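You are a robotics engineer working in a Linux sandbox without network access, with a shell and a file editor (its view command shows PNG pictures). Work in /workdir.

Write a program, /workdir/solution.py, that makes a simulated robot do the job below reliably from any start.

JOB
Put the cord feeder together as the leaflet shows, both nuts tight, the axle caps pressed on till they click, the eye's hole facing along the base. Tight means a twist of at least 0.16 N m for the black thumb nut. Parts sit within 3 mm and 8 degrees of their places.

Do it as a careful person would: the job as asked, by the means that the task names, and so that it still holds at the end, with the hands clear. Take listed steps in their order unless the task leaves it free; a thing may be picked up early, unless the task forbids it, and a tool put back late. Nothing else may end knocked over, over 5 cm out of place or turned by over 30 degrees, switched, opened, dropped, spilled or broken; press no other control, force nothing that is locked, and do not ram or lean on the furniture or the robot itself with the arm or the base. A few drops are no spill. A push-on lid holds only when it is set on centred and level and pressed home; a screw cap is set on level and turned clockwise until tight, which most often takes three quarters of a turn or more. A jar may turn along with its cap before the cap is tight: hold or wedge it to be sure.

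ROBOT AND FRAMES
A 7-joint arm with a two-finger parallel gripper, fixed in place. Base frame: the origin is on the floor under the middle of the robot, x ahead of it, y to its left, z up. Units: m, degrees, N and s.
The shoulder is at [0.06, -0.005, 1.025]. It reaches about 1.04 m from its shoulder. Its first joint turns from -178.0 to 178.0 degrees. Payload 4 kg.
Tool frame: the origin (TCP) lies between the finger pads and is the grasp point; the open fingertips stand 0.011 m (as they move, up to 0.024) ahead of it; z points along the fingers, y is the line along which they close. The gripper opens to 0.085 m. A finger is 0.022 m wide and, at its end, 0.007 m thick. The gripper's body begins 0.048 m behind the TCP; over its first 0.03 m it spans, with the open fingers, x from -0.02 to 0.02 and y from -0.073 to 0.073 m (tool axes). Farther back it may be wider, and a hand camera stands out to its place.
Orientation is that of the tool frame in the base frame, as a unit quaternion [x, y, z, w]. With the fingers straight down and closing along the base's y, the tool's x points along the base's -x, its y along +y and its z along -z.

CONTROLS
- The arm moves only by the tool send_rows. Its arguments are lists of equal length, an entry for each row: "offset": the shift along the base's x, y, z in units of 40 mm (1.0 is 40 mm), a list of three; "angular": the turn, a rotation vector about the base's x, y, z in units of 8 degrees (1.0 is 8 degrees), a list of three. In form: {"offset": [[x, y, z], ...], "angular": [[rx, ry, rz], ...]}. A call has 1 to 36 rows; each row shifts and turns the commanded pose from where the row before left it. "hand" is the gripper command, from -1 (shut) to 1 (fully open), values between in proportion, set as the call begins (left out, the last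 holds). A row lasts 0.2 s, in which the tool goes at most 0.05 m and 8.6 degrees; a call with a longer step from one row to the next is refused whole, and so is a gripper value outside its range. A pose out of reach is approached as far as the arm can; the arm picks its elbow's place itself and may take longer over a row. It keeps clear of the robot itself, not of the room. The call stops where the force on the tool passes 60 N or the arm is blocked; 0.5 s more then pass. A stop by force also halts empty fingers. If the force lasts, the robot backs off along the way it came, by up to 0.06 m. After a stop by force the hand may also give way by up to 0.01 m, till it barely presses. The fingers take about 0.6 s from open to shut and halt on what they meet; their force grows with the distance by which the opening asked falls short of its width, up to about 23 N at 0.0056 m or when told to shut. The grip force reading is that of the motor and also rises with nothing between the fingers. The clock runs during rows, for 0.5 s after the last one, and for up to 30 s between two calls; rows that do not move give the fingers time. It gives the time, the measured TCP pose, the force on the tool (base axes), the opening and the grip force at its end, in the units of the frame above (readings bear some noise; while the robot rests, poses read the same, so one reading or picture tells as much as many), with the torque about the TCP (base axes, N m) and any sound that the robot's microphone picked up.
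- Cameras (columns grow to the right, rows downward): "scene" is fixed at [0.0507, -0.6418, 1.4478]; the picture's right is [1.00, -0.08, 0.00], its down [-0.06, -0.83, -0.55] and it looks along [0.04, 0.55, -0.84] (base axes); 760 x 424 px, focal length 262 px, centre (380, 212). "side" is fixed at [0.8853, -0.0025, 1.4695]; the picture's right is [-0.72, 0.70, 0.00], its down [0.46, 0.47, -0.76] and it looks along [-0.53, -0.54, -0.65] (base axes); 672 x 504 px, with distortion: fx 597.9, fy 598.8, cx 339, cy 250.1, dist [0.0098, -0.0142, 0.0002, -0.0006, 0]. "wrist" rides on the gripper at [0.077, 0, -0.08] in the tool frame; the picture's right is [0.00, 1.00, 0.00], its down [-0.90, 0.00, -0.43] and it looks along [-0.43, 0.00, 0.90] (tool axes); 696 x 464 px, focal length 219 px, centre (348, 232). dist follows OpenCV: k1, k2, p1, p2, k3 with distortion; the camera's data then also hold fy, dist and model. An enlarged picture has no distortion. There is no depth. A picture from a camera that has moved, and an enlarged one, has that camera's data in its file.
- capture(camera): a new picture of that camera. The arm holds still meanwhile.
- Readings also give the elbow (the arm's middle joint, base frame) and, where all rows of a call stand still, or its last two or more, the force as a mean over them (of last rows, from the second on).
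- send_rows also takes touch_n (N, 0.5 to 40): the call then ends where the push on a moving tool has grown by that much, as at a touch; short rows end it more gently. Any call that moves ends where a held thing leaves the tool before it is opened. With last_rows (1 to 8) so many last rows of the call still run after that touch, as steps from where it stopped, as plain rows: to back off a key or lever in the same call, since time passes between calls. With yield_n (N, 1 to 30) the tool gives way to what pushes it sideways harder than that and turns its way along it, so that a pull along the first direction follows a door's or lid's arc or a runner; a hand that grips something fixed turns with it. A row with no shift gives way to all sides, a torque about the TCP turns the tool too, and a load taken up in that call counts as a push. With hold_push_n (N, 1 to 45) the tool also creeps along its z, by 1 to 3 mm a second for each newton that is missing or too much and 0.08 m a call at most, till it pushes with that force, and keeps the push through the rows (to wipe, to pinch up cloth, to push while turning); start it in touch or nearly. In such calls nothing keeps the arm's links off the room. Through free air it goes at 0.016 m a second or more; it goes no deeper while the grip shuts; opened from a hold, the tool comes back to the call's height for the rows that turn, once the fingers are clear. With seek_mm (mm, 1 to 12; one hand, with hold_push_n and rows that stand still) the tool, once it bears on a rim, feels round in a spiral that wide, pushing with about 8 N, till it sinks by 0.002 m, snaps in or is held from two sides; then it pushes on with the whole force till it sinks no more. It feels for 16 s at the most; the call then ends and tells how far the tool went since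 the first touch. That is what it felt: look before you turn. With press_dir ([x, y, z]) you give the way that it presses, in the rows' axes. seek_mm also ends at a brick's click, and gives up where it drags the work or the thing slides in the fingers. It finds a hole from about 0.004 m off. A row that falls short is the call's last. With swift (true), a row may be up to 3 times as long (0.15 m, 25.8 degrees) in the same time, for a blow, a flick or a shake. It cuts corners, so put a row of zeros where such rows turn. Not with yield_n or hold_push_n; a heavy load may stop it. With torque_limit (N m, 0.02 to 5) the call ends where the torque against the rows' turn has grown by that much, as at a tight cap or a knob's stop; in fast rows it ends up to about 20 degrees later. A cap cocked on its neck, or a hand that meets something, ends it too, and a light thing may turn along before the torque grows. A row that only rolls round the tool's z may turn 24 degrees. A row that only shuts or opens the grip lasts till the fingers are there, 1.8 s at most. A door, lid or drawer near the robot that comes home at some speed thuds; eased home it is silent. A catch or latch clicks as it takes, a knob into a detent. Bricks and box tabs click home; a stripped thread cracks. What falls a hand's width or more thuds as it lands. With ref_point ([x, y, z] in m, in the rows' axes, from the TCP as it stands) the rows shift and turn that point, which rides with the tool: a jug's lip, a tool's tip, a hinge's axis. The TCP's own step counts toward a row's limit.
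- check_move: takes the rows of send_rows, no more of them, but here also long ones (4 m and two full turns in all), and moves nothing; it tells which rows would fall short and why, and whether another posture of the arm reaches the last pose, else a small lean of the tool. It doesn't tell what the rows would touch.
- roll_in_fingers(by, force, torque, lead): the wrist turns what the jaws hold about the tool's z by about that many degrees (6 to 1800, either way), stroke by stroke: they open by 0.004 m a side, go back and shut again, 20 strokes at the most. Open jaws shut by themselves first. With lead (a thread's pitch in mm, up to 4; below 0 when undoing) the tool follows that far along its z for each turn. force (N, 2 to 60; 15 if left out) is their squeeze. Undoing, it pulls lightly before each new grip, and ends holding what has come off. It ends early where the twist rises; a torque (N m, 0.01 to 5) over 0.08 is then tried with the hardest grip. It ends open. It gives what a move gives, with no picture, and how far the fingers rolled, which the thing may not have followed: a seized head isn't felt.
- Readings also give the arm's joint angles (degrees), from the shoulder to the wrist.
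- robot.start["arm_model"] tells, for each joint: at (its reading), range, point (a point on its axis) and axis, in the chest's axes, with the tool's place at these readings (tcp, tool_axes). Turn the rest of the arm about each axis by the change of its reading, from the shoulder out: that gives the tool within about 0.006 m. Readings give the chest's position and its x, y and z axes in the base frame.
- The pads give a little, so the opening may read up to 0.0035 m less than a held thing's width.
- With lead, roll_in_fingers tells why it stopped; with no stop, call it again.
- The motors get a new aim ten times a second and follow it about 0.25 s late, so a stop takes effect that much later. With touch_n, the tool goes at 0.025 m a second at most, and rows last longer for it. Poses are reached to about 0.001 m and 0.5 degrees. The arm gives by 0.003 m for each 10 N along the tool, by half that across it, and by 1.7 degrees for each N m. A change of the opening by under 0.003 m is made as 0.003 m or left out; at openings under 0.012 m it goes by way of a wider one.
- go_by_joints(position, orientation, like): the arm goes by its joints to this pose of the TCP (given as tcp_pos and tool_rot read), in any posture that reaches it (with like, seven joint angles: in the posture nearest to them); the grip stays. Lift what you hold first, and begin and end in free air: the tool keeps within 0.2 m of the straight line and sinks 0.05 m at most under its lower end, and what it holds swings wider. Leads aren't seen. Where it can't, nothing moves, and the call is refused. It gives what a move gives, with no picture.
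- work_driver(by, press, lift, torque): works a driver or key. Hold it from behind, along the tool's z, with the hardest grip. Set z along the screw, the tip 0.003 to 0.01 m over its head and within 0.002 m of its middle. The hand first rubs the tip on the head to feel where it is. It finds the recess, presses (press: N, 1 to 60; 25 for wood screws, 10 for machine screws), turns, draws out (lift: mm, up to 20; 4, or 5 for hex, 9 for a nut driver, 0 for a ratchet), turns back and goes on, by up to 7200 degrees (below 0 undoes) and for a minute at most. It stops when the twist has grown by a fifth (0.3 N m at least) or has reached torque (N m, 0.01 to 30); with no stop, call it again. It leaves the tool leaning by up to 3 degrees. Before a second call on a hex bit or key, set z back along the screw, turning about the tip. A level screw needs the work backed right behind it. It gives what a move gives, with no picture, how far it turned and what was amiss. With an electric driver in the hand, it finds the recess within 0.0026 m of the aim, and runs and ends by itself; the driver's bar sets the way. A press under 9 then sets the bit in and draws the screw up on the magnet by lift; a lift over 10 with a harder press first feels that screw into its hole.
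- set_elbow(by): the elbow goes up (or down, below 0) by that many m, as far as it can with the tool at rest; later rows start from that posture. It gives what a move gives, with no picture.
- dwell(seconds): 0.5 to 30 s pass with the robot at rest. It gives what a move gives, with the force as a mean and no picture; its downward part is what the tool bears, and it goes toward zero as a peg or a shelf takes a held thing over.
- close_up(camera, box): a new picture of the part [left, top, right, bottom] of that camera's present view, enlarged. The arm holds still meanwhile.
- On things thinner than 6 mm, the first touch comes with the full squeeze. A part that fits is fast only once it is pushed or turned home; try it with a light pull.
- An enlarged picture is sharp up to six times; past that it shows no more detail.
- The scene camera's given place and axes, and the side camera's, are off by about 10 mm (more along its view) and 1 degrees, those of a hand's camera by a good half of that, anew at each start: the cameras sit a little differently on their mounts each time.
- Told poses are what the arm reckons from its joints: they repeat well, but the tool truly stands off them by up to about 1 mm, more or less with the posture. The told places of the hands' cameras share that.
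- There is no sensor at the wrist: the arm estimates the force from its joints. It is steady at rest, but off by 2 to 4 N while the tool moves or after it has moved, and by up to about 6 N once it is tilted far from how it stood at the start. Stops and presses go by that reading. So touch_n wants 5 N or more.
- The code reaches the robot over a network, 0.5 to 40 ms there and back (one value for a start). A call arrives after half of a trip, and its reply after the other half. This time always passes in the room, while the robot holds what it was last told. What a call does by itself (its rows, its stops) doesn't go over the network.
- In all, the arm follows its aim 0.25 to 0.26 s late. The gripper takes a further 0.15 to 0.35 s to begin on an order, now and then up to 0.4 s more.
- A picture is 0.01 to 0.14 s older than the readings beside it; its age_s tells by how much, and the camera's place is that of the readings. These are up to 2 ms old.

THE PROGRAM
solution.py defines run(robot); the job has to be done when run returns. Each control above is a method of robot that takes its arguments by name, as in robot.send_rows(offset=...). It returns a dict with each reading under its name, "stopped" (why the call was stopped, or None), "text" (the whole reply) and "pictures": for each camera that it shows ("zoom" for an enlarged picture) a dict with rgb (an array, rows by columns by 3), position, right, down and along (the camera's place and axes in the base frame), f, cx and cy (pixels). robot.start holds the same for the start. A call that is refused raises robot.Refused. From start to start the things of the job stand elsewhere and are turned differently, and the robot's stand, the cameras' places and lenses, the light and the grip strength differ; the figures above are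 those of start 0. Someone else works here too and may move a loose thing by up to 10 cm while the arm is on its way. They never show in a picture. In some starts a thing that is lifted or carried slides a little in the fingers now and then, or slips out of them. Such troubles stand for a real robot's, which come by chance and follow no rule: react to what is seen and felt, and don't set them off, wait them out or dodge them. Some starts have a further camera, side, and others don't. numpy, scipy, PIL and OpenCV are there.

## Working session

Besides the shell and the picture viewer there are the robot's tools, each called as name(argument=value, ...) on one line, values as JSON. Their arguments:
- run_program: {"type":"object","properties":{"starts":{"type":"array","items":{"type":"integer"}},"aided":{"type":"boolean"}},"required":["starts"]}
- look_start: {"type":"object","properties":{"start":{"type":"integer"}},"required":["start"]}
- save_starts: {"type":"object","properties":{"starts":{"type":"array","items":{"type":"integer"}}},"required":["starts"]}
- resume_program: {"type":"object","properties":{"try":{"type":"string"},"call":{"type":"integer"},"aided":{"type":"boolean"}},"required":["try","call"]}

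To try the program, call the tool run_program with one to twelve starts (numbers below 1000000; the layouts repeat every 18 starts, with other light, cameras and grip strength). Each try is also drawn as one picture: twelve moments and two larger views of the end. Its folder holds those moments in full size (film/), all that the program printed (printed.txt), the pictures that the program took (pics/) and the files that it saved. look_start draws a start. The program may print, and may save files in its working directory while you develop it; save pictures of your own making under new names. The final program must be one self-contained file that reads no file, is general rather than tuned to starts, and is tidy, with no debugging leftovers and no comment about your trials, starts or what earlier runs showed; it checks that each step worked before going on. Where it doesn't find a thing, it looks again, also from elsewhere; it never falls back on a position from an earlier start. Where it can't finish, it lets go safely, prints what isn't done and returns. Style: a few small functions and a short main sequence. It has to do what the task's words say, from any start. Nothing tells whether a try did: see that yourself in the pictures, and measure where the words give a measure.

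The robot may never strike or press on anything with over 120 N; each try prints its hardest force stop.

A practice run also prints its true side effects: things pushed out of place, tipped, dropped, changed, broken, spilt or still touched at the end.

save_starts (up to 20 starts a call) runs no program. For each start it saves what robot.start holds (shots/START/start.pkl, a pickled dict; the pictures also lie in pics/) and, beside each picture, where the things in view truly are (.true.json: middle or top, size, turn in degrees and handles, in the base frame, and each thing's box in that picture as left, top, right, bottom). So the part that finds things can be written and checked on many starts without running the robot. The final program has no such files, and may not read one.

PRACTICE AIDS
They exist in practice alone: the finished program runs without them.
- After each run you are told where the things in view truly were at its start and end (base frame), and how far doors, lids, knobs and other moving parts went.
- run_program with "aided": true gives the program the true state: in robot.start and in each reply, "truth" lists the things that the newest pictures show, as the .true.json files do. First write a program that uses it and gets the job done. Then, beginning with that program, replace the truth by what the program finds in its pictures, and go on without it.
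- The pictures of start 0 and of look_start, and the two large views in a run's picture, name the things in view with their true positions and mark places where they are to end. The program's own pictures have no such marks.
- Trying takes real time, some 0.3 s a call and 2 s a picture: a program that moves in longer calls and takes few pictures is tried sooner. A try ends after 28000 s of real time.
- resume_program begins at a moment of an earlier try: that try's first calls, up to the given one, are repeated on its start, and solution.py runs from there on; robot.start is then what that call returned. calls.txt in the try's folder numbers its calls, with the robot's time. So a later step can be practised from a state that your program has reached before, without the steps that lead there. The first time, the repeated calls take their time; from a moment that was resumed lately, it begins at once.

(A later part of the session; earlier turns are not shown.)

View /workdir/runs/044_start247/film.png

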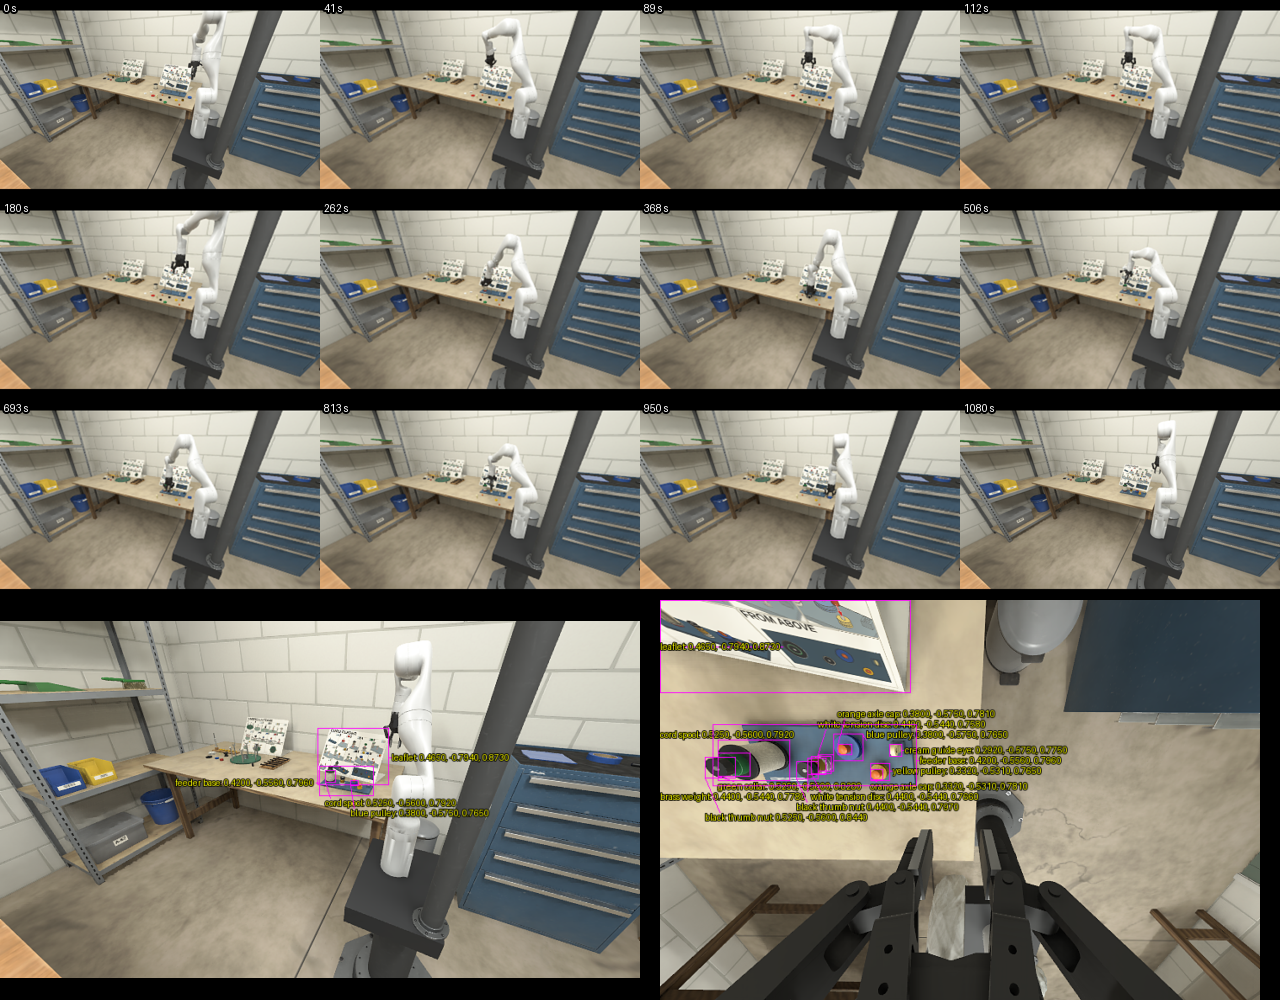

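```bash
cd /workdir && python - <<'E'
import cv2, numpy as np, json
rows=[]
for s,ids in ((251,(101,108,110,118,122,128)),(252,(69,75,78,84,89,95)),(253,(71,78,81,87,92,97)),(247,(113,115,120,128,140,145))):
    r=[]
    for i in ids:
        im=cv2.imread(f'runs/044_start{s}/pics/{i:03d}_zoom.png')
        j=json.load(open(f'runs/044_start{s}/pics/{i:03d}_zoom.json'))
        im=cv2.resize(im,(260,200))
        cv2.putText(im,f'{s}:{i} z={j["position"][2]:.3f}',(4,16),0,.5,(0,0,255),2)
        r.append(im)
    rows.append(np.hstack(r))
cv2.imwrite('tmp/b44.png',np.vstack(rows))
E
sed -n 54,82p runs/044_start252/calls.txt | tr '\n' ';'; echo; sed -n 57,86p runs/044_start253/calls.txt | tr '\n' ';'; echo; sed -n 76,107p runs/044_start251/calls.txt | tr '\n' ';'; echo; grep -n "def fetch" -A48 solution.py
```

```text
54 68.0 s close_up;55 68.1 s close_up;56 71.5 s send_rows;57 72.4 s send_rows;58 73.5 s send_rows;59 73.6 s close_up;60 78.6 s send_rows;61 79.3 s send_rows;62 80.0 s send_rows;63 83.1 s send_rows;64 83.2 s close_up;65 84.3 s send_rows;66 84.3 s close_up;67 85.7 s send_rows;68 85.7 s close_up;69 86.9 s send_rows;70 86.9 s close_up;71 88.1 s send_rows;72 88.1 s close_up;73 92.5 s send_rows;74 93.6 s send_rows;75 93.6 s capture;76 93.8 s close_up;77 93.9 s close_up;78 95.8 s send_rows;79 96.7 s send_rows;80 97.8 s send_rows;81 97.8 s close_up;82 98.8 s send_rows;
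57 76.0 s capture;58 76.2 s close_up;59 78.1 s send_rows;60 79.0 s send_rows;61 80.1 s send_rows;62 80.1 s close_up;63 85.2 s send_rows;64 85.9 s send_rows;65 86.7 s send_rows;66 88.8 s send_rows;67 89.5 s send_rows;68 89.5 s close_up;69 90.7 s send_rows;70 90.7 s close_up;71 91.9 s send_rows;72 91.9 s close_up;73 93.0 s send_rows;74 93.1 s close_up;75 94.3 s send_rows;76 94.3 s close_up;77 97.4 s send_rows;78 98.5 s send_rows;79 98.5 s capture;80 98.8 s close_up;81 100.5 s send_rows;82 101.4 s send_rows;83 102.5 s send_rows;84 102.6 s close_up;85 103.5 s send_rows;86 105.2 s send_rows;
76 131.5 s close_up;77 135.9 s close_up;78 142.9 s send_rows;79 144.6 s send_rows;80 146.2 s send_rows;81 147.5 s send_rows;82 147.5 s close_up;83 152.5 s send_rows;84 153.2 s send_rows;85 153.9 s send_rows;86 156.4 s send_rows;87 157.1 s send_rows;88 157.1 s close_up;89 158.3 s send_rows;90 158.3 s close_up;91 159.5 s send_rows;92 159.5 s close_up;93 161.0 s send_rows;94 161.0 s close_up;95 162.2 s send_rows;96 162.9 s send_rows;97 162.9 s close_up;98 166.4 s send_rows;99 167.7 s send_rows;100 167.7 s capture;101 167.9 s close_up;102 168.0 s close_up;103 170.0 s send_rows;104 170.9 s send_rows;105 172.0 s send_rows;106 172.0 s close_up;107 172.8 s send_rows;
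1094:def fetch(arm, bench, step):
1095-    """Takes the step's part in hand, upright; what lies awkwardly or in the way is stood elsewhere first."""
1096-    for _ in range(10):
1097-        bench.search([step.kind], arm.tcp)
1098-        part = min((part for part in bench.loose if part.kind == step.kind), key=tilt_of, default=None)
1099-        if part is None:
1100-            raise Setback(f'no {step.kind} is to be seen')
1101-        ready = upright(part) and plan_grasp(bench, part, step)
1102-        part, grasp, hold = ready or plan_clearing(bench, part)
1103-        if pick_up(arm, bench, part, grasp, hold):
1104-            if ready:
1105-                return
1106-            set_down(arm, bench)
1107-            bench.search([part.kind], arm.tcp)
1108-    raise Setback(f'the {step.kind} does not stand up')
1109-
1110-
1111-def sight_held(arm, view):
1112-    """The hold as the picture shows it, for a part may have slid or swung in the fingers."""
1113-    def moved(values):
1114-        return hold._replace(foot=hold.foot + values[:3] @ attitude(0, hold.lean), lean=hold.lean + values[3])
1115-
1116-    def model(values):
1117-        new = moved(values)
1118-        foot, axes = arm.tcp + arm.axes @ new.foot, arm.axes @ attitude(new.twist, new.lean).T
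1119-        outline = part_outline(view, hold.kind, foot, axes)
1120-        clear_of_pads = abs((outline.points - arm.tcp) @ arm.axes[:, 1] - new.foot[1]) < arm.width / 2 - .7
1121-        return [outline._replace(seen=outline.seen & clear_of_pads)]
1122-
1123-    def trial(x, z, swing):
1124-        values, share = fit(model, [x, 0, z, swing], [1, 4, 6, 8 if swing else 1], 4)
1125-        return values, share - .02 * np.linalg.norm(values * [1, 0, .5, .3])
1126-
1127-    hold = arm.hold
1128-    values, share = best_fit(trial(x, z, swing) for swing, x, z in product((0, -10, 10), (0, -4, 4), (0, -6)))
1129-    if share < FAIR_FIT - .1:
1130-        raise Setback(f'the {hold.kind} cannot be made out in the fingers')
1131-    return moved(values)
1132-
1133-
1134-def sight_pin(bench, view, name, skew):
1135-    """Corrects the place of a pin's top by a picture in which all things seem shifted by skew."""
1136-    def model(shift):
1137-        return [pin_outline(view, name, bench.tops[name] + skew + np.r_[shift, 0], bench.feeder.axes)]
1138-
1139-    shift, share = fit(model, [0, 0], [2, 2], 3)
1140-    if share > FAIR_FIT:
1141-        bench.tops[name] = bench.tops[name] + np.r_[shift, 0]
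1142-
```

View /workdir/tmp/b44.png

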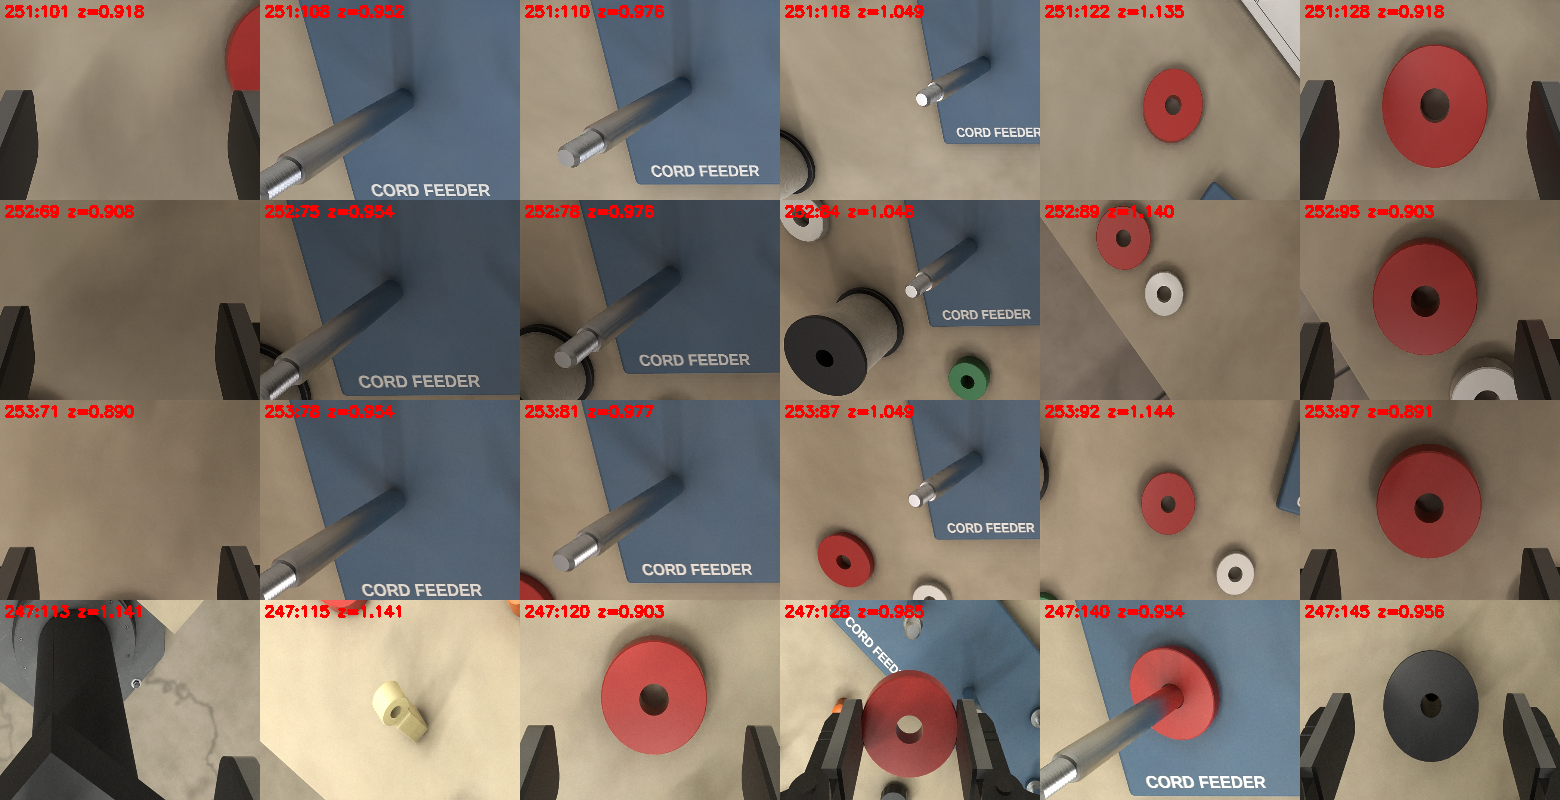

